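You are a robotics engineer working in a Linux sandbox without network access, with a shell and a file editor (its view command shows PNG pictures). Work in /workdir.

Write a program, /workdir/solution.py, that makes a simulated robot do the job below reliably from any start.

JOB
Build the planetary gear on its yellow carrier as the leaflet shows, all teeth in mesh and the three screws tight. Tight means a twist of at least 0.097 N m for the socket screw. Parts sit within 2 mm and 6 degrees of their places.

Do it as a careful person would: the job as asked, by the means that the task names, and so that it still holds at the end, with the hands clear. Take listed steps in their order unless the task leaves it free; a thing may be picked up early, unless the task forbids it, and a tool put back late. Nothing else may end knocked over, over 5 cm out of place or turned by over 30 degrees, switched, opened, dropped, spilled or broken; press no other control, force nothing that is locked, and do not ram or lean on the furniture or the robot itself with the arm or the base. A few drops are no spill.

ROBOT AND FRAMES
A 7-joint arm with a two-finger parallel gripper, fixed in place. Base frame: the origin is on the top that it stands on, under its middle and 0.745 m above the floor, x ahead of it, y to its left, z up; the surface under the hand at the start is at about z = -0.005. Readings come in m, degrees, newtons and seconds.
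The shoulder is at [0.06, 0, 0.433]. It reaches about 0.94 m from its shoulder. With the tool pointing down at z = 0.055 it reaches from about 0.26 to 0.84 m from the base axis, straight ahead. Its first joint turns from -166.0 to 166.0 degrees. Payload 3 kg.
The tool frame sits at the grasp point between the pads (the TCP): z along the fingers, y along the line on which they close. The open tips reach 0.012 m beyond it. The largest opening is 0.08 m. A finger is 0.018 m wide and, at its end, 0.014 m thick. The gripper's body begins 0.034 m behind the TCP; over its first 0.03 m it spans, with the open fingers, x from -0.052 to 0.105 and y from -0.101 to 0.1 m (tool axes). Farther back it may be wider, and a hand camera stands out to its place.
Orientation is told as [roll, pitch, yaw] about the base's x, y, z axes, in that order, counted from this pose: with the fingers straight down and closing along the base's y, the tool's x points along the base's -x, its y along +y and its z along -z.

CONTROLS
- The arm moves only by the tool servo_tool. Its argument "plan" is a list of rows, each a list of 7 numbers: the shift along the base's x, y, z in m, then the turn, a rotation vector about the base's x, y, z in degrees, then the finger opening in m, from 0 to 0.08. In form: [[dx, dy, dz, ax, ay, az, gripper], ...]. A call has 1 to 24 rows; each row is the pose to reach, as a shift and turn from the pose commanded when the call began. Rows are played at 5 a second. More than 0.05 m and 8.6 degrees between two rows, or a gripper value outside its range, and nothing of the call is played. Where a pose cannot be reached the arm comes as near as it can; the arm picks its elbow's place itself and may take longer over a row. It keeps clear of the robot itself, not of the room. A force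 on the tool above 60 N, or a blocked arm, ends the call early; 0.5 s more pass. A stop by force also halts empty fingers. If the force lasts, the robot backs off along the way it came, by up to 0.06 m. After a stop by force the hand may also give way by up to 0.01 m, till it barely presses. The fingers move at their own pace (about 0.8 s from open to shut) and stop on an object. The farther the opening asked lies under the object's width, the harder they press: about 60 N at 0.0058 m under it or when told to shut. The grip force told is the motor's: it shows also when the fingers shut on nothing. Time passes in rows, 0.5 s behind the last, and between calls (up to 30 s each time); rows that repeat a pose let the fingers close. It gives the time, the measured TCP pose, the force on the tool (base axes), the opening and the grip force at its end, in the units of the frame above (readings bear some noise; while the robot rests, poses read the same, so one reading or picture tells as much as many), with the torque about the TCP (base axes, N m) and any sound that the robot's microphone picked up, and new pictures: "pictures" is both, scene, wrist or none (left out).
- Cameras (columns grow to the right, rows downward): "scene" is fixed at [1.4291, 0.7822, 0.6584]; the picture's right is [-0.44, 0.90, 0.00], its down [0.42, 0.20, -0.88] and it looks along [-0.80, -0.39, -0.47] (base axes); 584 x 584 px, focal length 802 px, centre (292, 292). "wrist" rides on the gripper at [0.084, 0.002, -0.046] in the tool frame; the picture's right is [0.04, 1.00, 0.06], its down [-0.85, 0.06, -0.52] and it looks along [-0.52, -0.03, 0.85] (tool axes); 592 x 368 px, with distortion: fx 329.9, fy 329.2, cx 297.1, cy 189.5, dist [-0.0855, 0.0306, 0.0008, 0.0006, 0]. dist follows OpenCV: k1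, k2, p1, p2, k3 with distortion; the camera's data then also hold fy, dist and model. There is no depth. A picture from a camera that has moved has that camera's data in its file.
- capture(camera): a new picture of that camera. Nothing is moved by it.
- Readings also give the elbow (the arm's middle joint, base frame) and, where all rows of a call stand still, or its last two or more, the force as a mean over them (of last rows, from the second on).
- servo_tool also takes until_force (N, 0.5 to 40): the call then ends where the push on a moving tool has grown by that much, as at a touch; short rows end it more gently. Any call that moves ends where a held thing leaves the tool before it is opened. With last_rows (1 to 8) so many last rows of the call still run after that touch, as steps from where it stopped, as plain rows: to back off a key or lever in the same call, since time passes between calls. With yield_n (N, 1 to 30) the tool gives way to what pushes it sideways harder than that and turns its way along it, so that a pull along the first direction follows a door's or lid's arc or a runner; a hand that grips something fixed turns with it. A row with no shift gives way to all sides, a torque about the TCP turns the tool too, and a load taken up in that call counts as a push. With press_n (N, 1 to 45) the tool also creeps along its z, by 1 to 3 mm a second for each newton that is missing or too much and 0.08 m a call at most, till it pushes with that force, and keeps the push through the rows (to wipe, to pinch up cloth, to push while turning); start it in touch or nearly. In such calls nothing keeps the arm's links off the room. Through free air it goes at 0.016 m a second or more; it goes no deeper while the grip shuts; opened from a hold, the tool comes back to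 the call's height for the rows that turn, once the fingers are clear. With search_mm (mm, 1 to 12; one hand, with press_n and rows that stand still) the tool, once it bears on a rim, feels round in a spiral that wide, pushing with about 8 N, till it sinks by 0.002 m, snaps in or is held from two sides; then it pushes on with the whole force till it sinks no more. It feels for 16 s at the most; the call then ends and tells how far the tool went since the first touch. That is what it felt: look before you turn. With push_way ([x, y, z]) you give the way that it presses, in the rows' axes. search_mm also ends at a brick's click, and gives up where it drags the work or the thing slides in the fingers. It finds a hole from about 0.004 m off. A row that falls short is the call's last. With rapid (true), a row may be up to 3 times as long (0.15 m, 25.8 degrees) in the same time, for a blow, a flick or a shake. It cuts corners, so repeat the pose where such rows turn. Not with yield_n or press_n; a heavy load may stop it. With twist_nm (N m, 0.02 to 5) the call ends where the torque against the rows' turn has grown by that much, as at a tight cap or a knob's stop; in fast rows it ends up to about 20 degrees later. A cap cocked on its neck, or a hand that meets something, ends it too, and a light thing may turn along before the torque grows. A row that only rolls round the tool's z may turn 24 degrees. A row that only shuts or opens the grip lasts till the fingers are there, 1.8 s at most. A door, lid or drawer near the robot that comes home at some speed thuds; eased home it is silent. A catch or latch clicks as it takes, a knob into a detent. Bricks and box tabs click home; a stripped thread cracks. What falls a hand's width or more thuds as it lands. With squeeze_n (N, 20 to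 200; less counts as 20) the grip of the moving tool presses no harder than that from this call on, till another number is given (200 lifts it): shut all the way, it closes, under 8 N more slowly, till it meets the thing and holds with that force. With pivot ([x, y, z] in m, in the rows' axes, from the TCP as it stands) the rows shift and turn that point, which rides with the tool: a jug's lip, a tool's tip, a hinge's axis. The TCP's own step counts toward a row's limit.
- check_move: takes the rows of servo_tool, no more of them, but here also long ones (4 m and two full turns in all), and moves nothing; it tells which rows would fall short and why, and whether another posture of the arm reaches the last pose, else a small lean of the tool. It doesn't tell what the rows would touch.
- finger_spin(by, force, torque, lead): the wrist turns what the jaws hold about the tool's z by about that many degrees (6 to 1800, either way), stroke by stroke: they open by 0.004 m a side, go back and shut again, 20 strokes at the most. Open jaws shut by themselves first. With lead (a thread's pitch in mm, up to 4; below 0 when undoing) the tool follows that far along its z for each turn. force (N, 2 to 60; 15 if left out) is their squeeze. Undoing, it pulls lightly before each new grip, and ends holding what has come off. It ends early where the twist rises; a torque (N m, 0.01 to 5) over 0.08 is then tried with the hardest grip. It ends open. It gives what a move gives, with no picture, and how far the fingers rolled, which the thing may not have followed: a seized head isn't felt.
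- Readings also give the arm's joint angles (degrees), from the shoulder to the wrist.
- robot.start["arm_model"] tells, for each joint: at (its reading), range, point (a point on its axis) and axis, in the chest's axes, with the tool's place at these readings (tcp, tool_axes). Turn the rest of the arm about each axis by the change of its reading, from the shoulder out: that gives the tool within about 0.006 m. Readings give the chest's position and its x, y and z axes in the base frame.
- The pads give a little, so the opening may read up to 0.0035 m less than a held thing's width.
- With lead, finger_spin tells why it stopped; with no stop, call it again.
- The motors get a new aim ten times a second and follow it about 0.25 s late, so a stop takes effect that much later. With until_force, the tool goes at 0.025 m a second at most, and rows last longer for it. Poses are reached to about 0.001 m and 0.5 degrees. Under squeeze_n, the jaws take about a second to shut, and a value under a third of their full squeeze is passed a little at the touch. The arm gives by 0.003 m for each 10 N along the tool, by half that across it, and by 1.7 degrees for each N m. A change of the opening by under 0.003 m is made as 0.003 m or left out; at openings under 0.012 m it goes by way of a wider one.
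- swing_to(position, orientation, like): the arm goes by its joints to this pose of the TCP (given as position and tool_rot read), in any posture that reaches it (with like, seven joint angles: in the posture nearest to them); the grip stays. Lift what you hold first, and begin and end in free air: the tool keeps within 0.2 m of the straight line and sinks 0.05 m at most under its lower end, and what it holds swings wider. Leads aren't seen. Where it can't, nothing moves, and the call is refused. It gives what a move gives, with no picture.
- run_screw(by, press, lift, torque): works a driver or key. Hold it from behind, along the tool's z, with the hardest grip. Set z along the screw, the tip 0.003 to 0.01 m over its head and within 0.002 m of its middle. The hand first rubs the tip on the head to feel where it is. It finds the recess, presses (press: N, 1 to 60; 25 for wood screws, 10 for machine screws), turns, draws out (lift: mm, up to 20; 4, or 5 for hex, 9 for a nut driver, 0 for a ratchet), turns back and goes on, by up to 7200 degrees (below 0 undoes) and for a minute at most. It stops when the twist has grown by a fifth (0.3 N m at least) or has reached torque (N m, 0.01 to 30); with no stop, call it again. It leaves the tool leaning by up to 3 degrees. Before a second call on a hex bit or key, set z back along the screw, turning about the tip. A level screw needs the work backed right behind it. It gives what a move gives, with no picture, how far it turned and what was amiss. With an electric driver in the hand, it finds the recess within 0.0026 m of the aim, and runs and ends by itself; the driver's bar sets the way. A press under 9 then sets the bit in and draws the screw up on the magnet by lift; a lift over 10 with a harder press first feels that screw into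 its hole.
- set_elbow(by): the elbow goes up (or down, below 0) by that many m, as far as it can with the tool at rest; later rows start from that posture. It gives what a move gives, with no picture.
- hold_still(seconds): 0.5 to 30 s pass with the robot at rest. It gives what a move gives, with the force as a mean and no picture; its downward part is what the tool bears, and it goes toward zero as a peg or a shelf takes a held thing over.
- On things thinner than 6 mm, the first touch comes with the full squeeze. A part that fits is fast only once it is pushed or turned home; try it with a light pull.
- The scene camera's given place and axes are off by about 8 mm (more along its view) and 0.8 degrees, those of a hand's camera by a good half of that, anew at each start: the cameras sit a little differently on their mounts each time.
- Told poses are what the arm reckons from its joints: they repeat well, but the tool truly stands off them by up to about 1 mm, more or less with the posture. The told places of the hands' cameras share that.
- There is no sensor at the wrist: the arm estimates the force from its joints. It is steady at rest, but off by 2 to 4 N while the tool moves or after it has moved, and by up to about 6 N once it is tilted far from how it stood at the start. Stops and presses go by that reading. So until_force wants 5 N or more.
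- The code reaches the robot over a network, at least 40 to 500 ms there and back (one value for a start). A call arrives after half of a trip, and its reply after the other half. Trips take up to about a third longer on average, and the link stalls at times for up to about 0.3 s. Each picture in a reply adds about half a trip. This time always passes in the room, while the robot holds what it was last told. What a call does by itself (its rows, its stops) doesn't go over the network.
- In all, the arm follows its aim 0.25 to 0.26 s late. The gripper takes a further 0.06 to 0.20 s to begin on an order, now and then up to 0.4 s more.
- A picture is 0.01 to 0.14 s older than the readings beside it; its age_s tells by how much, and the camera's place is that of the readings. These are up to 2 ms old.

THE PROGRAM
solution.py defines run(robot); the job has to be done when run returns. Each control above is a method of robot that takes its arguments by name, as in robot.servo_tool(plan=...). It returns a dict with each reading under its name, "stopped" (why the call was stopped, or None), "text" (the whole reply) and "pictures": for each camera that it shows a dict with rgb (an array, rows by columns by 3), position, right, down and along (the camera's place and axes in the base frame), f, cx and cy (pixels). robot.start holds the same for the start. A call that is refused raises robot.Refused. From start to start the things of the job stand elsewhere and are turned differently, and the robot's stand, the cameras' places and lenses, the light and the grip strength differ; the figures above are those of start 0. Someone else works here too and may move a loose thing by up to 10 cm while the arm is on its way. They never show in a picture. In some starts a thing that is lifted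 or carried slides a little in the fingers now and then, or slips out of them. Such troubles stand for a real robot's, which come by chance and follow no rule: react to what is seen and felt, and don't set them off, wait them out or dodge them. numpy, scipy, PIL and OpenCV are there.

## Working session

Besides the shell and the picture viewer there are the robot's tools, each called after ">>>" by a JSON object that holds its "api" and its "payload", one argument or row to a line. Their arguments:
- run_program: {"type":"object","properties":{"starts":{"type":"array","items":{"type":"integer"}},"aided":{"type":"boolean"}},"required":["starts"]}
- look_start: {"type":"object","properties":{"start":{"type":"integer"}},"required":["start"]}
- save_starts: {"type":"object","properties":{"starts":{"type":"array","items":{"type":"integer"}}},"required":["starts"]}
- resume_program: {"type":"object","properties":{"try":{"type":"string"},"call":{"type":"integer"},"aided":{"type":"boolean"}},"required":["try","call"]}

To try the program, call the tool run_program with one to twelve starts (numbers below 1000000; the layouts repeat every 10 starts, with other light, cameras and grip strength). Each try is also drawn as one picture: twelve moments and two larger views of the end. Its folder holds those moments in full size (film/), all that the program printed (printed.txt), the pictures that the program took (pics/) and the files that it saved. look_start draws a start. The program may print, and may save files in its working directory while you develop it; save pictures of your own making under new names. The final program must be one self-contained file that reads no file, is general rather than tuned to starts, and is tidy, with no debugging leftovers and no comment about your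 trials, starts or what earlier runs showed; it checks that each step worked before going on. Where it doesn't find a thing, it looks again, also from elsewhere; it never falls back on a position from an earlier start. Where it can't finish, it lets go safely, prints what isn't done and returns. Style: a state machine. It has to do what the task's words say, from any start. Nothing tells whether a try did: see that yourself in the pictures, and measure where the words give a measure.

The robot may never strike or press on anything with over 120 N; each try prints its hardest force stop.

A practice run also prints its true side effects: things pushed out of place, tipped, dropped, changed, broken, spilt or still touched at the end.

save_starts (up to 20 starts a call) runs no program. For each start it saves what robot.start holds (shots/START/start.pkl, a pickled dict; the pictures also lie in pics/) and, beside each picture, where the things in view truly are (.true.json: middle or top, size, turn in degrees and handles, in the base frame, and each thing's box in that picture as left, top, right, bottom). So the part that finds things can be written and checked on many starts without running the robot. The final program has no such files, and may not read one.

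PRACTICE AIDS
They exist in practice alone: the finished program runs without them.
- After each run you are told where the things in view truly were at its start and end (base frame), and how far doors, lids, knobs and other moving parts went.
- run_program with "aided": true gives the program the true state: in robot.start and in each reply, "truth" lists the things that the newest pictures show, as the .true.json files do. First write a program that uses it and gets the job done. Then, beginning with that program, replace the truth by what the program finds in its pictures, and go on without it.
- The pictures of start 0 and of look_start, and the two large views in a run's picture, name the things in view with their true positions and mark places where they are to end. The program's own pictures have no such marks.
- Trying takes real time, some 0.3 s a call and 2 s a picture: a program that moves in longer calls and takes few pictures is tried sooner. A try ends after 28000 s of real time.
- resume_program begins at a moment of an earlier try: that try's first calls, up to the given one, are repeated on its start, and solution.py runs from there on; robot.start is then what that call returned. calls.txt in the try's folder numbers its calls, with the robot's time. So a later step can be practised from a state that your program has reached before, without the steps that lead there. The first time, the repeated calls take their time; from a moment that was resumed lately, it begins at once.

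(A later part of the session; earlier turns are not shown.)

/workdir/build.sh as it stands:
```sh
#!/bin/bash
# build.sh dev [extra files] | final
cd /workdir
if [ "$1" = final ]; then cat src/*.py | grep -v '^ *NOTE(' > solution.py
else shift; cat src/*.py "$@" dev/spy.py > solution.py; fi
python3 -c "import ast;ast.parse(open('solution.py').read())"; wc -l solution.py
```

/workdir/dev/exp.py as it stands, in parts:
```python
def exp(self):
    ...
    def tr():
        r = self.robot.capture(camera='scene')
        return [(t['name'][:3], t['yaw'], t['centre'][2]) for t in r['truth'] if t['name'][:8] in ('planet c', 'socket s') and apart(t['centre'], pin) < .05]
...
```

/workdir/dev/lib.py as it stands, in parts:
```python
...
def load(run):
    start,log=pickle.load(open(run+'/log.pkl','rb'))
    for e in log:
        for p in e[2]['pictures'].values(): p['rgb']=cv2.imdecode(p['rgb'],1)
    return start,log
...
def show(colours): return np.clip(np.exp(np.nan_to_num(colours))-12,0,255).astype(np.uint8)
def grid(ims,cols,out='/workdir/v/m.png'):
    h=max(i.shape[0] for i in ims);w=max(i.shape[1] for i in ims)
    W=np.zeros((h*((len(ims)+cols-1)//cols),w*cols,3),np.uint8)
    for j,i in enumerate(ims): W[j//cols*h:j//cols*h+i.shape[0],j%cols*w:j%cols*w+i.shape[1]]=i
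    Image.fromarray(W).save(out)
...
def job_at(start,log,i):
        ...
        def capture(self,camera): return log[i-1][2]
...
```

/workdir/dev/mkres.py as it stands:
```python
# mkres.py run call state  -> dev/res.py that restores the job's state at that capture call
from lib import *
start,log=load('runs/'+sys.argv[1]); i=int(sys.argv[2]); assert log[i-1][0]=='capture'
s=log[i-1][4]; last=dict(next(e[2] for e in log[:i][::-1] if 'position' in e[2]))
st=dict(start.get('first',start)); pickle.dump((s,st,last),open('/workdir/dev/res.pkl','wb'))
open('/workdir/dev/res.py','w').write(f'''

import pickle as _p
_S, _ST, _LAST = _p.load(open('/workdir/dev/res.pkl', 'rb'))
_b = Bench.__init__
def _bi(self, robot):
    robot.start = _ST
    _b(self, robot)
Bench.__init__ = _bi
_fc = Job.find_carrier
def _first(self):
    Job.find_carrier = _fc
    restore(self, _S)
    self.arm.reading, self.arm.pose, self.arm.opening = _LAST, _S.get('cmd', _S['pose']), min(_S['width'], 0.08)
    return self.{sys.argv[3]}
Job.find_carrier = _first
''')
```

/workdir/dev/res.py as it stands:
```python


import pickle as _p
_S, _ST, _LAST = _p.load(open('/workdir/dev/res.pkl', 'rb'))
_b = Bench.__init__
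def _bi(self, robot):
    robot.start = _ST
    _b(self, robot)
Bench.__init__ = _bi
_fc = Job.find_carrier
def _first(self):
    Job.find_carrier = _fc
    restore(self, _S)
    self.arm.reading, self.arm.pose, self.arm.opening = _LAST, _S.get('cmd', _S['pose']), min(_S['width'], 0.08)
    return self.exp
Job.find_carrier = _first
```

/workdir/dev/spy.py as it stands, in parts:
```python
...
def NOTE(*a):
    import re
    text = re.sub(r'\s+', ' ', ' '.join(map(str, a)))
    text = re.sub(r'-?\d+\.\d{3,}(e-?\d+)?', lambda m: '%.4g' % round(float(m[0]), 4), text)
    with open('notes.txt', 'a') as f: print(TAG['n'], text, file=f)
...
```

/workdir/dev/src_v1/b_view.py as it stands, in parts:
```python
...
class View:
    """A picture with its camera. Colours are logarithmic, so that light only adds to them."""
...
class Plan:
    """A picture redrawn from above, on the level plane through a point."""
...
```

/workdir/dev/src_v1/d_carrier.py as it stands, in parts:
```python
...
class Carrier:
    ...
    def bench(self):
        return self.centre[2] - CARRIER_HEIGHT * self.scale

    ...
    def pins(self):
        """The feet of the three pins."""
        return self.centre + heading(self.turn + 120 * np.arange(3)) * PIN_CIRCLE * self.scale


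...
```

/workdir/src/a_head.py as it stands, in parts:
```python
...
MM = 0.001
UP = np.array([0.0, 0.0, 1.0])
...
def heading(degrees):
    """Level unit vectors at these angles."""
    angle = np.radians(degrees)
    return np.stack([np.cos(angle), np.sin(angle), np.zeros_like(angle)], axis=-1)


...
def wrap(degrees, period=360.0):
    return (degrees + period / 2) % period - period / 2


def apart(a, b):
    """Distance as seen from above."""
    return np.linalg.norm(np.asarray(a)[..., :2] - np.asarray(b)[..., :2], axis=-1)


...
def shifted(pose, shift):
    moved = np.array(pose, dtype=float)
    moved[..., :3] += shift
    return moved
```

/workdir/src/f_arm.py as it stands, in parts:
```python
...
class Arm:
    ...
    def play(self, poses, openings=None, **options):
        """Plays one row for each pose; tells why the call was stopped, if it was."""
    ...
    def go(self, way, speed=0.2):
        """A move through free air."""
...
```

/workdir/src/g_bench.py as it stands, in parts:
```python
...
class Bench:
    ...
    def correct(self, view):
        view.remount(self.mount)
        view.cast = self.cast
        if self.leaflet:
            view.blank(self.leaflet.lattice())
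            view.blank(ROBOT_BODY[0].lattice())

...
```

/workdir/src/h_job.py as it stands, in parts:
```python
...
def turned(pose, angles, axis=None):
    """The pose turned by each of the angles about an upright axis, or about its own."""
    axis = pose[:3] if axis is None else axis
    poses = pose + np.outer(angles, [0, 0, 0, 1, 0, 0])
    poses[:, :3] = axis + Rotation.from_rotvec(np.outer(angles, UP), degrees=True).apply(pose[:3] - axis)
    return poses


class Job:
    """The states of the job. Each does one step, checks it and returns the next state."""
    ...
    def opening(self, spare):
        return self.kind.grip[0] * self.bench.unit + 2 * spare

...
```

>>> {"api": "resume_program", "payload": {
  "try": "017_start26",
  "call": 127,
  "aided": true
}}

```text
start 26: the program ran to its end; ended at 522 s after 151 calls; force stops 0; side effects: none; picture: runs/018_start26/film.png
truly, at the start (base frame, m): thrust washer middle [0.411, -0.129, 0.014], turned -149.0 degrees; thrust washer middle [0.37, -0.082, 0.014], turned 47.0 degrees; thrust washer middle [0.329, -0.035, 0.014], turned -156.0 degrees; needle bearing middle [0.379, -0.173, 0.012], turned -171.0 degrees; needle bearing middle [0.335, -0.142, 0.012], turned -140.0 degrees; needle bearing middle [0.271, -0.057, 0.012], turned -137.0 degrees; planet gear middle [0.32, -0.218, 0.012], turned -59.0 degrees; planet gear middle [0.27, -0.163, 0.012], turned 165.0 degrees; planet gear middle [0.235, -0.108, 0.012], turned -11.0 degrees; spacer collar middle [0.272, -0.252, 0.016], turned 41.0 degrees; spacer collar middle [0.231, -0.204, 0.016], turned 80.0 degrees; spacer collar middle [0.19, -0.157, 0.016], turned 41.0 degrees; thrust button middle [0.283, 0.06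, -0.002], turned 36.0 degrees; sun gear middle [0.428, -0.032, 0.023], turned 40.0 degrees; ring gear middle [0.722, 0.158, 0.005], turned 18.0 degrees; keeper plate middle [0.558, 0.316, 0.004], turned 45.0 degrees
truly, at the end (base frame, m): thrust washer middle [0.411, -0.129, 0.014], turned -149.0 degrees; thrust washer middle [0.37, -0.082, 0.014], turned 47.0 degrees; thrust washer middle [0.329, -0.035, 0.014], turned -156.0 degrees; needle bearing middle [0.379, -0.173, 0.012], turned -171.0 degrees; needle bearing middle [0.335, -0.142, 0.012], turned -140.0 degrees; needle bearing middle [0.271, -0.057, 0.012], turned -137.0 degrees; planet gear middle [0.32, -0.218, 0.012], turned -59.0 degrees; planet gear middle [0.27, -0.163, 0.012], turned 165.0 degrees; planet gear middle [0.235, -0.108, 0.012], turned -11.0 degrees; spacer collar middle [0.272, -0.252, 0.016], turned 41.0 degrees; spacer collar middle [0.231, -0.204, 0.016], turned 80.0 degrees; spacer collar middle [0.19, -0.157, 0.016], turned 41.0 degrees; thrust button middle [0.283, 0.06, -0.002], turned 36.0 degrees; sun gear middle [0.428, -0.032, 0.023], turned 40.0 degrees; ring gear middle [0.722, 0.158, 0.005], turned 18.0 degrees; keeper plate middle [0.558, 0.316, 0.004], turned 45.0 degrees
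Not done: 1 x thrust button not fitted; 3 x thrust washer not fitted; 3 x needle bearing not fitted; 3 x planet gear not fitted; 1 x sun gear not fitted; 1 x ring gear not fitted; 3 x spacer collar not fitted; 1 x keeper plate not fitted; 2 x socket screw not fitted; screw 1 not tight; screw 2 not tight; screw 3 not tight
```

```bash
cd /workdir && cat runs/018_start26/notes.txt | cut -c1-250
```

```text
1 start [ 0.5299 0.1546 0.0643 103.8 0. 0. ] []
11 1.7 tq -0.13 -0.16 0.08 0.105 0.05 w 0.007 0.007 43.0 [-0.3 0.2 0.6 0.4 -0.2 0.2] []
21 1.7 tq 0.01 -0.03 0.12 0.175 0.05 w 0.0074 0.007 43.2 [-0.3 0.1 0.6 0.5 -0.2 0.1] []
31 1.7 tq 0.04 0.01 0.16 0.045 -0.13 w 0.0074 0.007 42.8 [-0.3 -0.1 0.6 0.5 -0.2 0.1] []
41 1.0 tq 0.06 0.01 0.24 0.22 0.21 w 0.0078 0.0078 42.6 [-0.2 -0.4 0.2 0.4 -0.1 0.2] []
51 1.0 tq -0.07 -0.1 0.27 0.205 -0.01 w 0.0078 0.0078 43.2 [-0.2 -0.5 0.1 0.3 0. 0.3] []
61 1.0 tq 0.1 0.1 0.1 0.08 0.06 w 0.0078 0.0078 43.2 [-0.1 -0.4 0.2 0.3 -0.4 0.2] []
71 0.4 tq 0.14 0.08 0.14 0.13 0.12 w 0.0078 0.0078 43.4 [-0.1 -0.2 0.2 0.4 -0.1 -0.2] []
81 0.4 tq 0.02 -0.02 0.02 0.005 -0.02 w 0.0078 0.0078 42.9 [-0.3 -0.4 0.1 0.3 0. -0.2] []
91 0.4 tq 0.04 0.05 0.02 -0.01 0.08 w 0.0078 0.0078 43.2 [-0.3 -0.5 -0.1 0.3 0. -0.2] []
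101 0.0 tq 0.03 0.03 0.19 0.175 0.16 w 0.0078 0.0078 42.5 [-0.3 -0.4 0.2 0.3 0. -0.1] []
111 0.0 tq 0.04 0.02 -0.03 -0.05 -0.08 w 0.0078 0.0078 42.2 [-0.2 -0.3 0.1 0.1 0.1 -0.1] []
121 0.0 tq 0.04 -0.03 0.09 0.07 -0.01 w 0.0078 0.0078 42.9 [-0.2 -0.6 -0.1 0.3 0.1 0. ] []
131 -1.0 tq 0.2 0.13 0.13 0.155 0.12 w 0.0078 0.0078 43.1 [-0.1 -0.2 0.8 0.3 0.1 0. ] []
141 -1.0 tq -0.02 -0.03 0.25 0.2 0.19 w 0.0078 0.0078 43.6 [-0.1 -0.1 0.8 0.2 0. 0.1] []
151 -1.0 tq 0.11 0.07 0.19 0.17 0.05 w 0.0082 0.0078 43.0 [-0.2 -0.7 -0. 0.2 0.1 0. ] []
151 cpu 1
```

```bash
cd /workdir/dev && python3 - <<'EOF'
from lib import *
start,log=load('../runs/018_start26')
for i in (0,10,150):
    print([(t['name'],t['centre'],t.get('yaw')) for t in log[i][2]['truth']])
print(log[5][2]['text'])
print(log[6][2]['text'])
start,log=load('../runs/015_start0')
print([(t['name']) for t in next(e for e in log if e[0]=='capture' and e[1]['camera']=='scene')[2]['truth']])
EOF
```

```text
[('thrust washer', [0.411, -0.129, 0.014], -149.0), ('thrust washer', [0.37, -0.082, 0.014], 47.0), ('thrust washer', [0.329, -0.035, 0.014], -156.0), ('needle bearing', [0.379, -0.173, 0.012], -171.0), ('needle bearing', [0.335, -0.142, 0.012], -140.0), ('needle bearing', [0.271, -0.057, 0.012], -137.0), ('planet gear', [0.32, -0.218, 0.012], -59.0), ('planet gear', [0.27, -0.163, 0.012], 165.0), ('planet gear', [0.235, -0.108, 0.012], -11.0), ('spacer collar', [0.272, -0.252, 0.016], 41.0), ('spacer collar', [0.231, -0.204, 0.016], 80.0), ('spacer collar', [0.19, -0.157, 0.016], 41.0), ('thrust button', [0.283, 0.06, -0.002], 36.0), ('sun gear', [0.428, -0.032, 0.023], 40.0), ('ring gear', [0.722, 0.158, 0.005], 18.0), ('keeper plate', [0.558, 0.316, 0.004], 45.0)]
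[('thrust washer', [0.411, -0.129, 0.014], -149.0), ('thrust washer', [0.37, -0.082, 0.014], 47.0), ('thrust washer', [0.329, -0.035, 0.014], -156.0), ('needle bearing', [0.379, -0.173, 0.012], -171.0), ('needle bearing', [0.335, -0.142, 0.012], -140.0), ('needle bearing', [0.271, -0.057, 0.012], -137.0), ('planet gear', [0.32, -0.218, 0.012], -59.0), ('planet gear', [0.27, -0.163, 0.012], 165.0), ('planet gear', [0.235, -0.108, 0.012], -11.0), ('spacer collar', [0.272, -0.252, 0.016], 41.0), ('spacer collar', [0.231, -0.204, 0.016], 80.0), ('spacer collar', [0.19, -0.157, 0.016], 41.0), ('thrust button', [0.283, 0.06, -0.002], 36.0), ('sun gear', [0.428, -0.032, 0.023], 40.0), ('ring gear', [0.722, 0.158, 0.005], 18.0), ('keeper plate', [0.558, 0.316, 0.004], 45.0)]
[('thrust washer', [0.411, -0.129, 0.014], -149.0), ('thrust washer', [0.37, -0.082, 0.014], 47.0), ('thrust washer', [0.329, -0.035, 0.014], -156.0), ('needle bearing', [0.379, -0.173, 0.012], -171.0), ('needle bearing', [0.335, -0.142, 0.012], -140.0), ('needle bearing', [0.271, -0.057, 0.012], -137.0), ('planet gear', [0.32, -0.218, 0.012], -59.0), ('planet gear', [0.27, -0.163, 0.012], 165.0), ('planet gear', [0.235, -0.108, 0.012], -11.0), ('spacer collar', [0.272, -0.252, 0.016], 41.0), ('spacer collar', [0.231, -0.204, 0.016], 80.0), ('spacer collar', [0.19, -0.157, 0.016], 41.0), ('thrust button', [0.283, 0.06, -0.002], 36.0), ('sun gear', [0.428, -0.032, 0.023], 40.0), ('ring gear', [0.722, 0.158, 0.005], 18.0), ('keeper plate', [0.558, 0.316, 0.004], 45.0)]
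time: 343.0
position: [0.5296, 0.1548, 0.0666]
tool_rot: [0.2, -0.2, 97.2]
contact_force: [0.4, -0.5, -0.1]
wrist_torque: [-0.22, 0.09, 0.08]
opening: 0.007
finger_force: 43.0
joint angles: [61.2, 46.8, -34.6, 126.7, 65.4, 27.4, -124.1]
elbow: [0.235, 0.2197, 0.6003]
joints allow a turn about the tool's z of: [240.0, -180.0]
chest position: [-0.0, 0.0001, 0.4329]
chest axes: [[1.0, 0.0, 0.0], [0.0, 1.0, 0.0], [0.0, 0.0, 1.0]]
time: 344.2
position: [0.5296, 0.1548, 0.0666]
tool_rot: [0.2, -0.2, 97.2]
contact_force: [0.6, -0.5, -0.2]
mean force: [0.66, -0.48, -0.17]
wrist_torque: [-0.19, 0.1, 0.11]
opening: 0.007
finger_force: 43.1
joint angles: [61.2, 46.8, -34.6, 126.7, 65.4, 27.4, -124.1]
elbow: [0.235, 0.2197, 0.6003]
chest position: [-0.0, 0.0001, 0.4329]
chest axes: [[1.0, 0.0, 0.0], [0.0, 1.0, 0.0], [0.0, 0.0, 1.0]]
['planet gear', 'planet gear', 'planet gear', 'spacer collar', 'spacer collar', 'spacer collar', 'sun gear', 'ring gear', 'keeper plate', 'socket screw', 'socket screw', 'socket screw', 'hex key', 'planet carrier', 'gear parts board', 'leaflet']
```

```bash
cd /workdir && sed -i "s/camera='scene'/camera='wrist'/" dev/exp.py && ./build.sh dev dev/res.py dev/exp.py; cd dev; python3 - <<'EOF'
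from lib import *
start,log=load('../runs/017_start26')
print([(t['name'],t['centre'],t.get('yaw')) for t in log[126][2].get('truth',[])])
print(log[126][2].keys())
EOF
```

```text
1600 solution.py
[('thrust washer', [0.411, -0.129, 0.014], -149.0), ('thrust washer', [0.37, -0.082, 0.014], 47.0), ('thrust washer', [0.329, -0.035, 0.014], -156.0), ('needle bearing', [0.379, -0.173, 0.012], -171.0), ('needle bearing', [0.335, -0.142, 0.012], -140.0), ('needle bearing', [0.271, -0.057, 0.012], -137.0), ('planet gear', [0.32, -0.218, 0.012], -59.0), ('planet gear', [0.27, -0.163, 0.012], 165.0), ('planet gear', [0.235, -0.108, 0.012], -11.0), ('spacer collar', [0.272, -0.252, 0.016], 41.0), ('spacer collar', [0.231, -0.204, 0.016], 80.0), ('spacer collar', [0.19, -0.157, 0.016], 41.0), ('thrust button', [0.283, 0.06, -0.002], 36.0), ('sun gear', [0.428, -0.032, 0.023], 40.0), ('ring gear', [0.722, 0.158, 0.005], 18.0), ('keeper plate', [0.558, 0.316, 0.004], 45.0)]
dict_keys(['stopped', 'text', 'taken', 'truth', 'pictures', 'real'])
```

```bash
cd /workdir && python3 - <<'EOF'
import json,collections
for i in range(20):
    t=json.load(open(f'shots/{i}/pics/000_scene.true.json'))['things']
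    print(i,len(t),dict(collections.Counter(x['name'].split()[-1][:5]+x['name'][:2] for x in t)))
EOF
for s in 22 24 26 27; do echo == $s; grep -n "keeper \|proud\|wound\|twists" runs/016_start$s/notes.txt | head -12 | cut -c1-120; done
```

```text
0 16 {'washeth': 3, 'bearine': 3, 'gearpl': 3, 'collasp': 3, 'buttoth': 1, 'gearsu': 1, 'gearri': 1, 'plateke': 1}
1 16 {'washeth': 3, 'bearine': 3, 'gearpl': 3, 'collasp': 3, 'buttoth': 1, 'gearsu': 1, 'gearri': 1, 'plateke': 1}
2 16 {'washeth': 3, 'bearine': 3, 'gearpl': 3, 'collasp': 3, 'buttoth': 1, 'gearsu': 1, 'gearri': 1, 'plateke': 1}
3 16 {'washeth': 3, 'bearine': 3, 'gearpl': 3, 'collasp': 3, 'buttoth': 1, 'gearsu': 1, 'gearri': 1, 'plateke': 1}
4 16 {'washeth': 3, 'bearine': 3, 'gearpl': 3, 'collasp': 3, 'buttoth': 1, 'gearsu': 1, 'gearri': 1, 'plateke': 1}
5 16 {'washeth': 3, 'bearine': 3, 'gearpl': 3, 'collasp': 3, 'buttoth': 1, 'gearsu': 1, 'gearri': 1, 'plateke': 1}
6 16 {'washeth': 3, 'bearine': 3, 'gearpl': 3, 'collasp': 3, 'buttoth': 1, 'gearsu': 1, 'gearri': 1, 'plateke': 1}
7 16 {'washeth': 3, 'bearine': 3, 'gearpl': 3, 'collasp': 3, 'buttoth': 1, 'gearsu': 1, 'gearri': 1, 'plateke': 1}
8 16 {'washeth': 3, 'bearine': 3, 'gearpl': 3, 'collasp': 3, 'buttoth': 1, 'gearsu': 1, 'gearri': 1, 'plateke': 1}
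9 16 {'washeth': 3, 'bearine': 3, 'gearpl': 3, 'collasp': 3, 'buttoth': 1, 'gearsu': 1, 'gearri': 1, 'plateke': 1}
10 16 {'washeth': 3, 'bearine': 3, 'gearpl': 3, 'collasp': 3, 'buttoth': 1, 'gearsu': 1, 'gearri': 1, 'plateke': 1}
11 16 {'washeth': 3, 'bearine': 3, 'gearpl': 3, 'collasp': 3, 'buttoth': 1, 'gearsu': 1, 'gearri': 1, 'plateke': 1}
12 16 {'washeth': 3, 'bearine': 3, 'gearpl': 3, 'collasp': 3, 'buttoth': 1, 'gearsu': 1, 'gearri': 1, 'plateke': 1}
13 16 {'washeth': 3, 'bearine': 3, 'gearpl': 3, 'collasp': 3, 'buttoth': 1, 'gearsu': 1, 'gearri': 1, 'plateke': 1}
14 16 {'washeth': 3, 'bearine': 3, 'gearpl': 3, 'collasp': 3, 'buttoth': 1, 'gearsu': 1, 'gearri': 1, 'plateke': 1}
15 16 {'washeth': 3, 'bearine': 3, 'gearpl': 3, 'collasp': 3, 'buttoth': 1, 'gearsu': 1, 'gearri': 1, 'plateke': 1}
16 16 {'washeth': 3, 'bearine': 3, 'gearpl': 3, 'collasp': 3, 'buttoth': 1, 'gearsu': 1, 'gearri': 1, 'plateke': 1}
17 16 {'washeth': 3, 'bearine': 3, 'gearpl': 3, 'collasp': 3, 'buttoth': 1, 'gearsu': 1, 'gearri': 1, 'plateke': 1}
18 16 {'washeth': 3, 'bearine': 3, 'gearpl': 3, 'collasp': 3, 'buttoth': 1, 'gearsu': 1, 'gearri': 1, 'plateke': 1}
19 16 {'washeth': 3, 'bearine': 3, 'gearpl': 3, 'collasp': 3, 'buttoth': 1, 'gearsu': 1, 'gearri': 1, 'plateke': 1}
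== 22
9:51 stock keeper plate [0.2327 0.5914 0.0137] 0.94
28:81 stock keeper plate [0.2327 0.5914 0.0137] 0.97
108:237 stock keeper plate [0.2327 0.5917 0.0137] 0.84
122:258 stock keeper plate [0.2327 0.5929 0.0137] 0.96
239:512 ===== keeper plate 0
241:518 measure keeper plate [0.2323 0.5915 0.0143] moved [-0.443 -1.36 0.5908] bias [-0.1646] support 1.0
244:524 measure keeper plate [0.2325 0.5921 0.0142] moved [ 0.1643 0.5365 -0.088 ] bias [-0.1565] support 1.0
266:577 keeper 1.346
267:580 proud 5.385
268:604 proud 0.0851
269:611 wound 0.05 0.0077 64.9 -0.0389
270:616 wound -0.02 0.0083 64.3 0.1611
== 24
3:45 stock keeper plate [0.6059 0.4649 0.0163] 0.94
22:72 stock keeper plate [0.6059 0.4649 0.0163] 0.98
119:271 stock keeper plate [0.6056 0.4655 0.0163] 0.93
131:289 stock keeper plate [0.6056 0.4655 0.0163] 0.98
180:391 stock keeper plate [0.6057 0.4656 0.0163] 0.93
188:406 stock keeper plate [0.6057 0.4656 0.0163] 0.98
197:424 stock keeper plate [0.6057 0.4656 0.0163] 0.98
205:424 stock keeper plate [0.6057 0.4656 0.0163] 0.98
214:442 stock keeper plate [0.6069 0.4656 0.0163] 0.99
223:445 stock keeper plate [0.6069 0.4656 0.0163] 0.99
240:479 stock keeper plate [0.607 0.4658 0.0163] 0.93
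249:497 stock keeper plate [0.6057 0.4658 0.0163] 0.98
== 26
3:45 stock keeper plate [0.5636 0.3096 0.0145] 0.96
22:72 stock keeper plate [0.5636 0.3096 0.0145] 0.98
199:449 ===== keeper plate 0
201:455 measure keeper plate [0.5641 0.3097 0.0143] moved [ 0.4505 0.1043 -0.1959] bias [-0.1054] support 1.0
220:504 keeper 1.755
221:507 proud 5.86
222:535 proud 0.0596
223:542 wound 0.25 0.007 43.0 0.1052
224:547 wound 0.14 0.007 42.6 -0.2948
225:552 wound 0.09 0.0078 43.2 -0.3948
226:557 wound 0.05 0.0078 42.4 -0.1948
227:562 wound 0.04 0.0078 43.3 -0.1948
== 27
3:45 stock keeper plate [0.1803 0.1573 0.0158] 0.92
22:72 stock keeper plate [0.1791 0.1573 0.0158] 0.95
195:449 ===== keeper plate 0
197:455 measure keeper plate [0.1791 0.1571 0.0157] moved [ 0.0414 -0.1897 -0.1107] bias [-0.2569] support 0.99
218:510 keeper 1.825
219:513 proud 6.051
220:539 proud -0.1494
221:546 wound 0.14 0.009 48.8 0.1608
222:551 wound -0.07 0.0088 48.5 0.1608
223:556 wound 0.17 0.0079 49.3 0.1608
224:561 wound -0.09 0.0079 49.1 0.0608
225:566 wound 0.16 0.0084 50.2 -0.0392
```

```bash
cd /workdir/dev && python3 - <<'EOF'
from lib import *
start,log=load('../runs/017_start26')
j=job_at(start,log,127); v=View(log[126][2]['pictures']['wrist']); j.bench.correct(v)
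top=j.bench.carrier.pins()[0]+UP*(40.6+1.6+6)*j.bench.unit
p=Plan(v,top,0.009,0.00004); im=np.clip(show(p.colours).astype(float)*3,0,255).astype(np.uint8)
raw=log[126][2]['pictures']['wrist']['rgb'][265:325,265:325]
grid([im,cv2.resize(np.clip(raw*3.,0,255).astype(np.uint8),(450,450),interpolation=cv2.INTER_NEAREST)],2)
EOF
```

```text
(no output)
```

View /workdir/v/m.png

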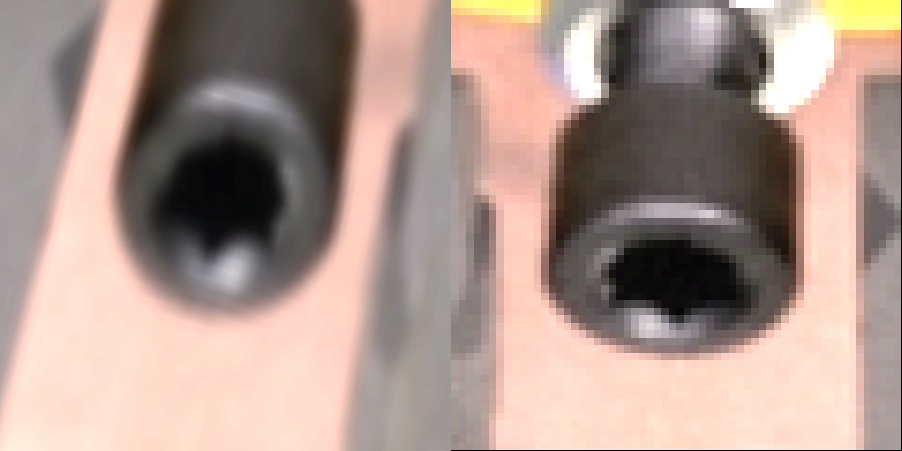

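```bash
cd /workdir && for r in 012 013 014 015; do echo == $r; grep -v "^[0-9]* !" runs/${r}_start0/notes.txt | cut -c1-170 | tail -28; done; sed -n '/^def exp/,/^Job.exp/p' runs/013_start0/solution.py
```

```text
== 012
4 touch 0 True [ 0.5033 -0.1172 1.658 -0.0605 0.5 -0.4 ] [-0.4 -1.3 0.9]
7 touch -30 True [ 0.2033 -0.3172 1.758 -29.76 0.6 -0.3 ] [ 0.1 -0.1 1.1]
10 touch 30 True [ 0.2033 0.0828 1.558 30.14 0.5 -0.2 ] [ 0.2 -1.7 3. ]
13 start [('socket s', [0.459, 0.286, 0.055], -20.0), ('socket s', [0.401, 0.264, 0.061], 141.0), ('planet c', [0.437, 0.258, 0.025], -159.0)]
14 spin 0 961.0 [ 0.4033 -0.1172 7.658 -27.96 0.1 -0.2 ] 0.0175 [0.5, -0.2, -0.5] 0.21 56.0 1 [44.0, -2.8, 16.9, 61.9]
15 truth [('socket s', [0.459, 0.286, 0.055], -20.0), ('socket s', [0.401, 0.264, 0.061], 86.0), ('planet c', [0.437, 0.258, 0.025], -159.0)]
17 tight 0.2 969.0 [ 0.6033 -0.0172 7.958 7.939 0. -0.5 ] 0.0162 [-0.8, 0.1, 0.2] -0.02 12.0 1 None
18 truth [('socket s', [0.459, 0.286, 0.055], -20.0), ('socket s', [0.401, 0.264, 0.061], 72.0), ('planet c', [0.437, 0.258, 0.025], -159.0)]
19 tight 0.25 974.6 [ 0.6033 -0.1172 7.858 -3.76 -0.1 -0.3 ] 0.0162 [0.3, -0.9, 0.1] 0.11 12.0 1 None
20 truth [('socket s', [0.459, 0.286, 0.055], -20.0), ('socket s', [0.401, 0.264, 0.061], 59.0), ('planet c', [0.437, 0.258, 0.025], -159.0)]
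21 tight 0.3 980.1 [ 0.6033 -0.2172 7.858 -15.96 -0.2 -0.2 ] 0.0173 [-0.2, -0.3, 0.1] 0.15 12.0 1 None
22 truth [('socket s', [0.459, 0.286, 0.055], -20.0), ('socket s', [0.401, 0.264, 0.061], 46.0), ('planet c', [0.437, 0.258, 0.025], -159.0)]
24 tight 0.4 987.8 [-0.4967 -0.3172 7.258 7.84 -0.2 -0.2 ] 0.0159 [1.0, -0.8, 0.0] 0.21 12.0 1 None
25 truth [('socket s', [0.459, 0.286, 0.055], -20.0), ('socket s', [0.401, 0.264, 0.061], 34.0), ('planet c', [0.437, 0.258, 0.025], -159.0)]
25 cpu 0
== 013
26 spin 0.15 1061.3 [ 0.1033 -0.2172 1.5 -27.96 -0.1 -0.6 ] 0.0175 [-1.0, -2.2, -0.2] 0.1 56.0 1 None
27 truth [('socket s', [0.459, 0.286, 0.055], -20.0), ('socket s', [0.401, 0.264, 0.056], 78.0), ('planet c', [0.437, 0.258, 0.025], -159.0)]
29 spin 0.15 1070.2 [ 0.1033 -0.2172 1.2 -27.96 0.1 0. ] 0.0178 [-1.9, -1.4, 0.0] 0.02 56.0 1 None
30 truth [('socket s', [0.459, 0.286, 0.055], -20.0), ('socket s', [0.401, 0.264, 0.056], 22.0), ('planet c', [0.437, 0.258, 0.025], -159.0)]
32 spin 0.15 1079.1 [ 0.2033 -0.1172 1.4 -27.86 0.1 0. ] 0.0173 [1.0, -0.3, -1.2] 0.09 56.0 1 None
33 truth [('socket s', [0.459, 0.286, 0.055], -20.0), ('socket s', [0.401, 0.264, 0.055], -34.0), ('planet c', [0.437, 0.258, 0.025], -159.0)]
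35 spin 0.15 1088.2 [ -0.2967 0.1828 1.5 -28.06 0. 0. ] 0.0175 [0.3, -1.1, -0.1] -0.02 56.0 1 None
36 truth [('socket s', [0.459, 0.286, 0.055], -20.0), ('socket s', [0.401, 0.264, 0.055], -89.0), ('planet c', [0.437, 0.258, 0.025], -159.0)]
38 spin 0.15 1097.1 [ 0.1033 -0.3172 1.8 -27.86 -0.1 0.2 ] 0.0162 [0.6, -1.7, 0.8] 0.01 56.0 1 None
39 truth [('socket s', [0.459, 0.286, 0.055], -20.0), ('socket s', [0.401, 0.264, 0.055], -145.0), ('planet c', [0.437, 0.258, 0.025], -159.0)]
41 spin 0.15 1106.6 [ 0.3033 -0.2172 1.9 -28.26 0.1 -0.2 ] 0.0162 [-0.6, 0.1, -0.2] -0.08 56.0 1 None
42 truth [('socket s', [0.459, 0.286, 0.055], -20.0), ('socket s', [0.401, 0.264, 0.055], 159.0), ('planet c', [0.437, 0.258, 0.025], -159.0)]
44 spin 0.15 1116.4 [ 0.1033 -0.3172 1.7 -27.76 -0.1 0.2 ] 0.017 [-0.2, -0.2, -1.5] -0.02 56.0 1 None
45 truth [('socket s', [0.459, 0.286, 0.055], -20.0), ('socket s', [0.401, 0.264, 0.055], 119.0), ('planet c', [0.437, 0.258, 0.025], -159.0)]
47 spin 0.15 1127.1 [ 0.1033 -0.4172 1.7 -27.96 0.1 0. ] 0.0173 [-0.8, -1.1, -1.3] 0.04 56.0 1 None
48 truth [('socket s', [0.459, 0.286, 0.055], -20.0), ('socket s', [0.401, 0.264, 0.055], 118.0), ('planet c', [0.437, 0.258, 0.025], -159.0)]
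50 spin 0.15 1141.1 [ 0.3033 -0.3172 1.5 16.64 0.1 0. ] 0.0162 [-0.1, -0.8, 0.4] 0.16 2.0 2 the twist at the wrist rose to the torque asked for
51 truth [('socket s', [0.459, 0.286, 0.055], -20.0), ('socket s', [0.401, 0.264, 0.055], 111.0), ('planet c', [0.437, 0.258, 0.025], -159.0)]
53 spin 0.2 1154.7 [ 0.2033 -0.1172 1. 12.64 0. 0. ] 0.0162 [-0.7, -0.6, -0.6] 0.02 10.0 2 None
54 truth [('socket s', [0.459, 0.286, 0.055], -20.0), ('socket s', [0.401, 0.264, 0.055], 109.0), ('planet c', [0.437, 0.258, 0.025], -159.0)]
56 spin 0.25 1168.5 [ 0.1033 -0.0172 2.4 9.54 0. 0. ] 0.0154 [-0.5, -1.4, 0.2] 0.06 10.0 2 None
57 truth [('socket s', [0.459, 0.286, 0.055], -20.0), ('socket s', [0.401, 0.264, 0.055], 102.0), ('planet c', [0.437, 0.258, 0.025], -159.0)]
59 spin 0.3 1175.4 [ 0.1033 -0.1172 2.1 18.14 -0.1 -0.1 ] 0.0165 [0.4, -1.4, 0.4] 0.11 10.0 1 None
60 truth [('socket s', [0.459, 0.286, 0.055], -20.0), ('socket s', [0.401, 0.264, 0.055], 102.0), ('planet c', [0.437, 0.258, 0.025], -159.0)]
62 spin 0.4 1182.1 [-0.0967 -0.1172 1.8 18.04 0. -0.2 ] 0.0162 [0.0, -0.5, 0.6] 0.13 10.0 1 None
63 truth [('socket s', [0.459, 0.286, 0.055], -20.0), ('socket s', [0.401, 0.264, 0.055], 102.0), ('planet c', [0.437, 0.258, 0.025], -159.0)]
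66 head True [-0.0967 0.0828 6.3 -0.0605 0.1 0.2 ] [-1.1 -2.4 1.5]
67 cpu 1
== 014
3 touch True [-0.3854 0.4386 1.758 -0.0605 0.3 -0.3 ] [ 1.3 -2.4 1.3]
13 short [0.21, 0.2, 0.22, 0.21, 0.22, 0.21] long [0.22, 0.22, 0.21]
25 stroke 15 -15 0.13 [0.33, 0.34, 0.35, 0.34, 0.31] [0.2, 0.2, 0.2, 0.21, 0.21] 0.0089 59.6 0.4 [-23.0, -159.0]
37 stroke 15 -15 0.106 [0.32, 0.27, 0.13, 0.05, 0.08] [0.06, 0.07, 0.07, 0.06, 0.06] 0.0089 59.9 0.1 [-25.0, -159.0]
43 stroke -15 15 -0.035 [0.04, 0.02] [0.07, 0.06] 0.0084 60.5 -0.1 [-24.0, -159.0]
55 stroke 20 -20 0.0 [0.06, 0.15, 0.09, 0.14, 0.15] [0.12, 0.12, 0.12, 0.11, 0.12] 0.0097 17.4 0.0 [-24.0, -159.0]
67 stroke 3 -3 0.194 [0.25, 0.17, 0.12, 0.26, 0.26] [0.01, 0.02, 0.02, 0.02, 0.02] 0.0089 59.9 0.2 [-25.0, -159.0]
79 stroke 3 -3 0.088 [0.37, 0.22, 0.31, 0.3, 0.2] [0.19, 0.19, 0.2, 0.19, 0.19] 0.0089 59.3 0.4 [-26.0, -159.0]
91 stroke 3 -3 0.224 [0.32, 0.21, 0.2, 0.19, 0.28] [0.01, 0.02, 0.01, 0.02, 0.02] 0.0086 60.0 0.3 [-27.0, -159.0]
103 stroke 3 -3 0.094 [0.33, 0.25, 0.32, 0.36, 0.25] [0.21, 0.22, 0.21, 0.21, 0.19] 0.0089 60.0 0.4 [-28.0, -159.0]
115 stroke 3 -3 0.108 [0.35, 0.22, 0.2, 0.33, 0.19] [0.16, 0.15, 0.15, 0.14, 0.15] 0.0089 59.4 0.1 [-28.0, -159.0]
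116 cpu 1
== 015
6 key 0.0165 [ 0.0371 0.2927 0.1128 21.1 0.4 -0.2 ]
12 touch True [ 0.4592 0.2856 0.1755 40.3 0.3 -0.3 ] [-20.0, -140.0, -159.0]
15 search stopped in row 2: it sank and bears again, or is held from two sides; the commanded pose is now the measured one [ 0.4578 0.2916 0.1714 39.9 1.5 -1.1 ] [-20.0, 
19 turn 10 -0.14 [-0.12] -0.5 [-14.0, -131.0, -159.0]
22 turn 20 -0.07 [-0.04] -0.3 [-3.0, -120.0, -159.0]
25 turn 30 -0.13 [-0.09] -0.1 [7.0, -110.0, -159.0]
28 turn 40 0.08 [0.08] 0.0 [18.0, -100.0, -159.0]
31 turn 50 0.03 [0.05] -0.2 [28.0, -90.0, -159.0]
34 turn 60 0.06 [0.06] -0.2 [38.0, -80.0, -159.0]
37 turn 50 0.11 [0.08] 0.0 [30.0, -90.0, -159.0]
40 turn 40 0.14 [0.14] 0.4 [22.0, -100.0, -159.0]
43 turn 35 0.08 [0.06] 0.2 [18.0, -105.0, -159.0]
46 turn 30 0.11 [0.09] 0.4 [13.0, -110.0, -159.0]
49 turn 25 0.09 [0.05] 0.1 [8.0, -115.0, -159.0]
52 turn 20 0.14 [0.11] 0.3 [3.0, -120.0, -159.0]
55 turn 15 0.2 [0.12] 0.5 [-1.0, -125.0, -159.0]
58 turn 10 0.37 [0.35] 0.4 [-6.0, -130.0, -159.0]
61 turn 5 0.23 [0.2] 0.6 [-11.0, -134.0, -159.0]
64 turn 0 0.37 [0.35] 0.4 [-16.0, -140.0, -159.0]
67 turn -5 0.6 [0.57] 0.6 [-21.0, -144.0, -159.0]
70 turn -10 0.62 [0.61] 0.6 [-25.0, -149.0, -159.0]
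73 turn -15 0.77 [0.75] 0.9 [-30.0, -154.0, -159.0]
76 turn -20 0.73 [0.7] 0.9 [-35.0, -159.0, -159.0]
79 turn -25 0.76 [0.73] 1.2 [-39.0, -164.0, -159.0]
82 turn -30 0.8 [0.8] 1.2 [-44.0, -169.0, -159.0]
85 turn -35 0.82 [0.73] 1.2 [-49.0, -174.0, -159.0]
85 cpu 1
def exp(self):
    arm, bench = self.arm, self.bench
    sweep = 28
    face = bench.carrier.pins()[self.number] + UP * (SCREW.entry * bench.unit + TIP)
    middle = np.array([*face, arm.pose[3], 0, 0])
    def turned(pose, angles): return pose + np.outer(angles, [0, 0, 0, 1, 0, 0])
    def tr(tag):
        r = self.robot.capture(camera='scene')
        NOTE(tag, [(t['name'][:8], t['centre'], t['yaw']) for t in r['truth'] if t['name'][:8] in ('planet c', 'socket s') and t['centre'][0] > .3])
    def off(): return (arm.measured - middle) * [1000, 1000, 1000, 1, 1, 1]
    wide = arm.opening = 0.015
    bench.travel(shifted(middle, UP * 0.02))
    s = arm.follow([shifted(middle, -UP * 0.004)], 0.02, until_force=6)
    NOTE('touch', bool(s), off(), arm.force)
    middle[2] = arm.measured[2]
    stand = shifted(middle, UP * 0.0017)
    arm.go([shifted(stand, UP * 0.003), stand], 0.02)
    NOTE('stand', off())
    for pair in range(16):
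        rows = turned(stand, np.tile([-1, 1, 3, 3, 3, 1, -1, -3, -3, -3], 2) * sweep / 3)
        arm.play(rows, np.tile([wide] * 4 + [0] * 5 + [wide], 2), squeeze_n=20)
        NOTE('pair', pair, arm.reading['time'], off(), arm.width)
        if pair % 4 == 3: tr('truth')
    def spin(T, by):
        arm.go(turned(stand, [sweep]))
        r = arm.reading = self.robot.finger_spin(by=by, lead=1.0, torque=T)
        NOTE('spin', T, r['time'], off(), r['opening'], r['contact_force'], r['wrist_torque'][2], r.get('fingers rolled'), r.get('strokes'), r['stopped'])
        arm.pose = arm.measured
        tr('truth')
        return r
    for stroke in range(12):
        if spin(0.15, 2 * sweep)['stopped']: break
    for T in (0.2, 0.25, 0.3, 0.4):
        spin(T, 10)
    arm.go([shifted(stand, UP * 0.012)], 0.03)
    arm.jaws(0)
    s = arm.follow([stand], 0.02, until_force=6)
    NOTE('head', bool(s), off(), arm.force)
    arm.go([shifted(stand, UP * 0.03)], 0.03)
Job.exp = exp
```

```bash
cd /workdir && cat dev/calls.py; python3 dev/calls.py 016_start26 499 545 | cut -c1-200
```

```text
from lib import *
start,log=load('runs/'+sys.argv[1]); a,b=int(sys.argv[2]),int(sys.argv[3])
for i,(n,kw,r,st,tag) in list(enumerate(log,1))[a-1:b]:
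    if 'position' in r: print(i,st[-3:],{k:v for k,v in kw.items() if k!='plan'},len(kw.get('plan',[])),'t',r['time'],r['position'],r['tool_rot'],'F',r['contact_force'],'w',r['opening'],r['finger_force'],(r['stopped'] or '')[:50])
    else: print(i,n)
499 ['go', 'follow', 'play'] {} 4 t 803.2 [0.55, 0.0993, 0.1363] [0.4, 0.1, 103.9] F [1.3, 0.5, 2.1] w 0.0137 0.1 
500 capture
501 check_move
502 ['go', 'follow', 'play'] {} 4 t 805.4 [0.529, 0.1595, 0.0775] [0.3, -0.2, 103.8] F [1.7, -0.1, 1.1] w 0.0137 0.0 
503 ['feel', 'follow', 'play'] {'until_force': 6} 7 t 807.3 [0.5298, 0.1592, 0.0645] [0.3, -0.3, 103.8] F [-0.6, 0.7, 2.2] w 0.0137 0.1 stopped in row 6: the force on the tool changed by
504 ['go', 'follow', 'play'] {} 4 t 808.9 [0.5291, 0.1591, 0.0776] [0.3, -0.3, 103.8] F [-1.1, 1.7, 0.4] w 0.0137 0.0 
505 ['go', 'follow', 'play'] {} 3 t 810.2 [0.5294, 0.1592, 0.0804] [0.3, -0.3, 103.8] F [-0.6, 0.8, 0.6] w 0.0137 0.1 
506 ['gauge_screw', 'jaws', 'play'] {'squeeze_n': 20} 3 t 811.9 [0.5294, 0.1592, 0.0803] [0.3, -0.3, 103.8] F [-0.6, 0.9, 0.5] w 0.0 33.8 
507 ['feel', 'follow', 'play'] {'until_force': 6} 6 t 813.4 [0.5291, 0.159, 0.076] [0.3, -0.3, 103.8] F [-0.7, -0.2, 1.5] w 0.0 33.5 stopped in row 4: the force on the tool changed by
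508 ['go', 'follow', 'play'] {} 3 t 814.7 [0.5293, 0.1593, 0.0788] [0.3, -0.3, 103.8] F [1.6, 2.4, -0.3] w 0.0 33.1 
509 ['gauge_screw', 'jaws', 'play'] {} 3 t 816.3 [0.5293, 0.1593, 0.0787] [0.3, -0.3, 103.8] F [1.7, 2.4, -0.3] w 0.014 0.1 
510 ['feel', 'follow', 'play'] {'until_force': 7} 5 t 818.0 [0.5292, 0.1591, 0.0663] [0.3, -0.3, 103.8] F [0.9, 1.2, 0.4] w 0.014 0.0 
511 ['run', 'run_down', 'play'] {'squeeze_n': 20} 20 t 824.7 [0.5291, 0.1596, 0.0668] [0.4, -0.2, 75.8] F [-1.0, 0.8, 0.2] w 0.0144 0.1 
512 ['run', 'run_down', 'play'] {'squeeze_n': 20} 20 t 831.1 [0.529, 0.1593, 0.0655] [0.3, -0.1, 76.0] F [-0.3, 1.0, 1.0] w 0.0144 0.1 
513 ['run', 'run_down', 'play'] {'squeeze_n': 20} 20 t 837.7 [0.5294, 0.1589, 0.0662] [0.2, -0.3, 76.0] F [-1.2, 1.1, 2.3] w 0.0144 0.2 
514 ['run', 'run_down', 'play'] {'squeeze_n': 20} 20 t 844.3 [0.5295, 0.159, 0.0658] [0.5, -0.1, 75.9] F [2.4, 0.4, 0.8] w 0.0144 0.0 
515 ['run', 'run_down', 'play'] {'squeeze_n': 20} 20 t 851.0 [0.5292, 0.1589, 0.0666] [0.2, -0.4, 75.7] F [0.9, 0.8, 1.1] w 0.014 0.1 
516 ['run', 'run_down', 'play'] {'squeeze_n': 20} 20 t 858.2 [0.5292, 0.1596, 0.0657] [0.3, -0.1, 75.7] F [0.1, 0.8, -0.3] w 0.014 0.1 
517 ['run', 'run_down', 'play'] {'squeeze_n': 20} 20 t 864.9 [0.5293, 0.1595, 0.0657] [0.4, -0.4, 75.6] F [-0.3, 1.8, -0.3] w 0.0144 0.0 
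518 ['run', 'run_down', 'play'] {'squeeze_n': 20} 20 t 871.5 [0.5293, 0.1586, 0.0656] [0.5, -0.4, 75.9] F [0.7, -0.8, 1.1] w 0.0137 0.1 
519 ['run', 'run_down', 'play'] {'squeeze_n': 20} 20 t 878.5 [0.5293, 0.159, 0.0658] [0.1, -0.3, 75.7] F [1.4, 0.2, 2.0] w 0.0144 0.1 
520 ['run', 'run_down', 'play'] {'squeeze_n': 20} 20 t 885.2 [0.5293, 0.16, 0.0656] [0.3, -0.4, 75.9] F [0.8, -0.6, 1.8] w 0.0137 0.0 
521 ['run', 'run_down', 'play'] {'squeeze_n': 20} 20 t 891.8 [0.5293, 0.1592, 0.0662] [0.4, -0.1, 75.6] F [-0.7, 0.4, 0.1] w 0.0144 0.0 
522 ['run', 'run_down', 'play'] {'squeeze_n': 20} 20 t 898.7 [0.5293, 0.1591, 0.0662] [0.5, -0.2, 75.7] F [-1.6, 0.1, 1.7] w 0.014 0.1 
523 ['run', 'run_down', 'play'] {'squeeze_n': 20} 20 t 905.1 [0.5294, 0.1589, 0.0663] [0.3, -0.4, 75.7] F [1.1, 0.9, 2.0] w 0.014 0.0 
524 ['run', 'run_down', 'play'] {'squeeze_n': 20} 20 t 911.7 [0.5293, 0.1594, 0.0663] [0.4, -0.1, 75.7] F [-1.7, 2.4, 3.1] w 0.014 0.1 
525 ['run', 'run_down', 'play'] {'squeeze_n': 20} 20 t 918.4 [0.5292, 0.1592, 0.0664] [0.3, -0.2, 75.9] F [-0.5, -0.2, -0.3] w 0.014 0.0 
526 ['run', 'run_down', 'play'] {'squeeze_n': 20} 20 t 924.8 [0.5292, 0.1592, 0.0663] [0.2, -0.4, 75.6] F [-0.2, 1.4, 0.0] w 0.014 0.0 
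527 ['run', 'run_down', 'play'] {'squeeze_n': 20} 20 t 931.5 [0.5292, 0.1592, 0.0656] [0.5, -0.2, 75.7] F [1.6, 0.5, 1.1] w 0.0144 0.0 
528 ['run', 'run_down', 'play'] {'squeeze_n': 20} 20 t 938.2 [0.5293, 0.1592, 0.0658] [0.4, -0.2, 75.8] F [-1.1, 1.1, 0.4] w 0.0137 0.0 
529 ['run', 'run_down', 'play'] {'squeeze_n': 20} 20 t 945.1 [0.5291, 0.1589, 0.0655] [0.3, -0.2, 75.8] F [-0.6, 0.6, 3.3] w 0.0144 0.0 
530 ['run', 'run_down', 'play'] {'squeeze_n': 20} 20 t 951.6 [0.5293, 0.1592, 0.0654] [0.2, -0.4, 75.7] F [-0.6, -0.5, 0.2] w 0.0137 0.2 
531 ['run', 'run_down', 'play'] {'squeeze_n': 20} 20 t 958.2 [0.5292, 0.1592, 0.0657] [0.5, -0.2, 75.6] F [0.3, 0.3, 2.0] w 0.014 0.0 
532 ['run', 'run_down', 'play'] {'squeeze_n': 20} 20 t 965.0 [0.5292, 0.1588, 0.0656] [0.3, -0.3, 75.7] F [1.3, -1.1, 0.0] w 0.014 0.0 
533 ['go', 'follow', 'play'] {} 7 t 967.1 [0.5294, 0.1594, 0.0802] [0.2, -0.1, 103.9] F [1.1, 0.4, 0.8] w 0.014 0.0 
534 ['gauge_screw', 'jaws', 'play'] {'squeeze_n': 20} 3 t 969.1 [0.5295, 0.1595, 0.0801] [0.2, -0.1, 103.9] F [1.1, 0.5, 0.8] w 0.0 24.5 
535 ['feel', 'follow', 'play'] {'until_force': 6} 6 t 970.9 [0.5294, 0.1593, 0.0702] [0.2, -0.1, 103.9] F [-1.2, -0.9, 2.5] w 0.0 24.5 stopped in row 5: the force on the tool changed by
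536 ['go', 'follow', 'play'] {} 3 t 972.2 [0.5295, 0.1594, 0.0732] [0.2, -0.1, 103.9] F [-0.9, -0.8, 0.0] w 0.0 24.8 
537 ['gauge_screw', 'jaws', 'play'] {} 3 t 973.8 [0.5295, 0.1593, 0.0731] [0.2, -0.1, 103.9] F [-0.8, -0.8, 0.0] w 0.014 0.1 
538 ['feel', 'follow', 'play'] {'until_force': 7} 4 t 975.3 [0.5293, 0.1593, 0.0664] [0.2, -0.1, 103.9] F [-1.1, 0.7, -0.9] w 0.014 0.1 
539 ['run', 'tighten', 'play'] {'squeeze_n': 200} 8 t 978.1 [0.529, 0.1596, 0.0665] [0.2, -0.1, 97.2] F [-0.4, 1.0, 3.4] w 0.007 43.0 
540 ['run', 'tighten', 'twist'] {'seconds': 0.5} 0 t 979.4 [0.5291, 0.1596, 0.0665] [0.2, -0.1, 97.1] F [-0.3, 1.4, 3.2] w 0.007 43.1 
541 ['run', 'tighten', 'twist'] {'seconds': 0.5} 0 t 980.6 [0.5291, 0.1596, 0.0665] [0.2, -0.1, 97.1] F [-0.2, 0.6, 3.5] w 0.007 42.6 
542 ['run', 'tighten', 'twist'] {'seconds': 0.5} 0 t 981.8 [0.5291, 0.1596, 0.0665] [0.1, -0.1, 97.1] F [-0.4, 0.9, 3.2] w 0.007 42.9 
543 ['run', 'tighten', 'play'] {} 1 t 983.0 [0.529, 0.1595, 0.0659] [0.1, -0.1, 96.6] F [0.4, 0.6, 1.8] w 0.014 0.1 
544 ['run', 'tighten', 'play'] {'squeeze_n': 200} 8 t 986.0 [0.5292, 0.1591, 0.0664] [0.5, -0.3, 96.8] F [-1.1, 0.5, 2.6] w 0.007 42.6 
545 ['run', 'tighten', 'twist'] {'seconds': 0.5} 0 t 987.2 [0.5292, 0.1591, 0.0664] [0.5, -0.3, 96.7] F [-0.9, 0.7, 2.6] w 0.007 42.9 
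```

```bash
cd /workdir && python3 - <<'EOF'
import re
s=open('dev/mkres.py').read()
s=s.replace("; assert log[i-1][0]=='capture'","").replace("s=log[i-1][4]; last=dict(next(e[2] for e in log[:i][::-1] if 'position' in e[2]))",
"""s=next(e[4] for e in log[:i][::-1] if e[4]); last=dict(next(e[2] for e in log[:i][::-1] if 'position' in e[2]))
if log[i-1][0]!='capture':
    s['cmd']=np.array([*last['position'],s['cmd'][3]+wrap(last['tool_rot'][2]-s['cmd'][3]),0,0]); s['width']=last['opening']""")
open('dev/mkres.py','w').write(s)
EOF
python3 dev/mkres.py 016_start26 538 exp
cat > dev/exp.py <<'EOF'


def exp(self):
    arm, bench = self.arm, self.bench
    pin = bench.carrier.pins()[0]
    def tr():
        r = self.robot.capture(camera='scene')
        s = [t for t in r['truth'] if t['name'][:8] == 'socket s' and apart(t['centre'], pin) < .02]
        c = [t for t in r['truth'] if t['name'][:8] == 'planet c']
        tr.carrier = c and (c[0]['centre'][:2], c[0]['yaw'])
        return s[0]['yaw']
    stand = shifted(arm.pose, -UP * 1.7 * MM); wide = self.opening(2.3 * MM)
    y0 = tr(); NOTE('start', stand, y0, tr.carrier)
    past = lambda: round(wrap(y0 - tr()))
    def stroke(depth, angles, squeeze=200, dx=0, dy=0, **kw):
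        at = shifted(stand, UP * depth * MM + heading(stand[3]) * dx * MM + heading(stand[3] + 90) * dy * MM)
        rows = turned(at, [angles[0]] * 6 + list(angles[1:]) + [angles[-1]] * 2, stand[:3])
        arm.play(rows, [wide] * 3 + [0] * (len(rows) - 3), squeeze_n=squeeze, **kw)
        t, w = arm.reading['wrist_torque'][2], arm.width
        arm.play([arm.pose], [wide])
        t -= arm.reading['wrist_torque'][2]
        arm.go([at])
        return round(t, 2), round(w / MM, 1)
    def reset():
        for k in range(10):
            stroke(0.4, (-14, -7, 0, 7, 14))
            if past() < -5: break
        for j in range(2): stroke(1.7, (20, 0, -20), 20)
        return k + 1, past()
    for name, args, kw in (('deep14', (0.4, (7, 0, -7)), {}), ('shallow14', (1.7, (7, 0, -7)), {}), ('deep slow', (0.4, tuple(range(10, -11, -2))), {}),
                           ('deep fast', (0.4, (20, 0, -20)), {}), ('touch14', (0.0, (7, 0, -7)), {}), ('deep 60', (0.4, tuple(range(32, -33, -8))), {}),
                           ('dx5', (0.4, (7, 0, -7)), dict(dx=5)), ('dx8', (0.4, (7, 0, -7)), dict(dx=8))):
        out = []
        for k in range(5):
            if args[1][0] > 23: arm.go(turned(shifted(stand, UP * MM), [args[1][0]]))
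            out.append((*stroke(*args, **kw), past()))
        NOTE(name, out, tr.carrier, 'reset', reset())
    for T in (0.15, 0.3):
        out = []
        for k in range(3):
            arm.go(turned(shifted(stand, UP * 0.4 * MM), [15]))
            r = arm.reading = self.robot.finger_spin(by=30, force=60, torque=T); arm.pose = arm.measured
            out.append((r.get('fingers rolled'), r.get('strokes'), (r['stopped'] or '')[:30], past()))
        NOTE('spin', T, out, tr.carrier, 'reset', reset())
Job.exp = exp
EOF
./build.sh dev dev/res.py dev/exp.py
```

```text
1624 solution.py
```

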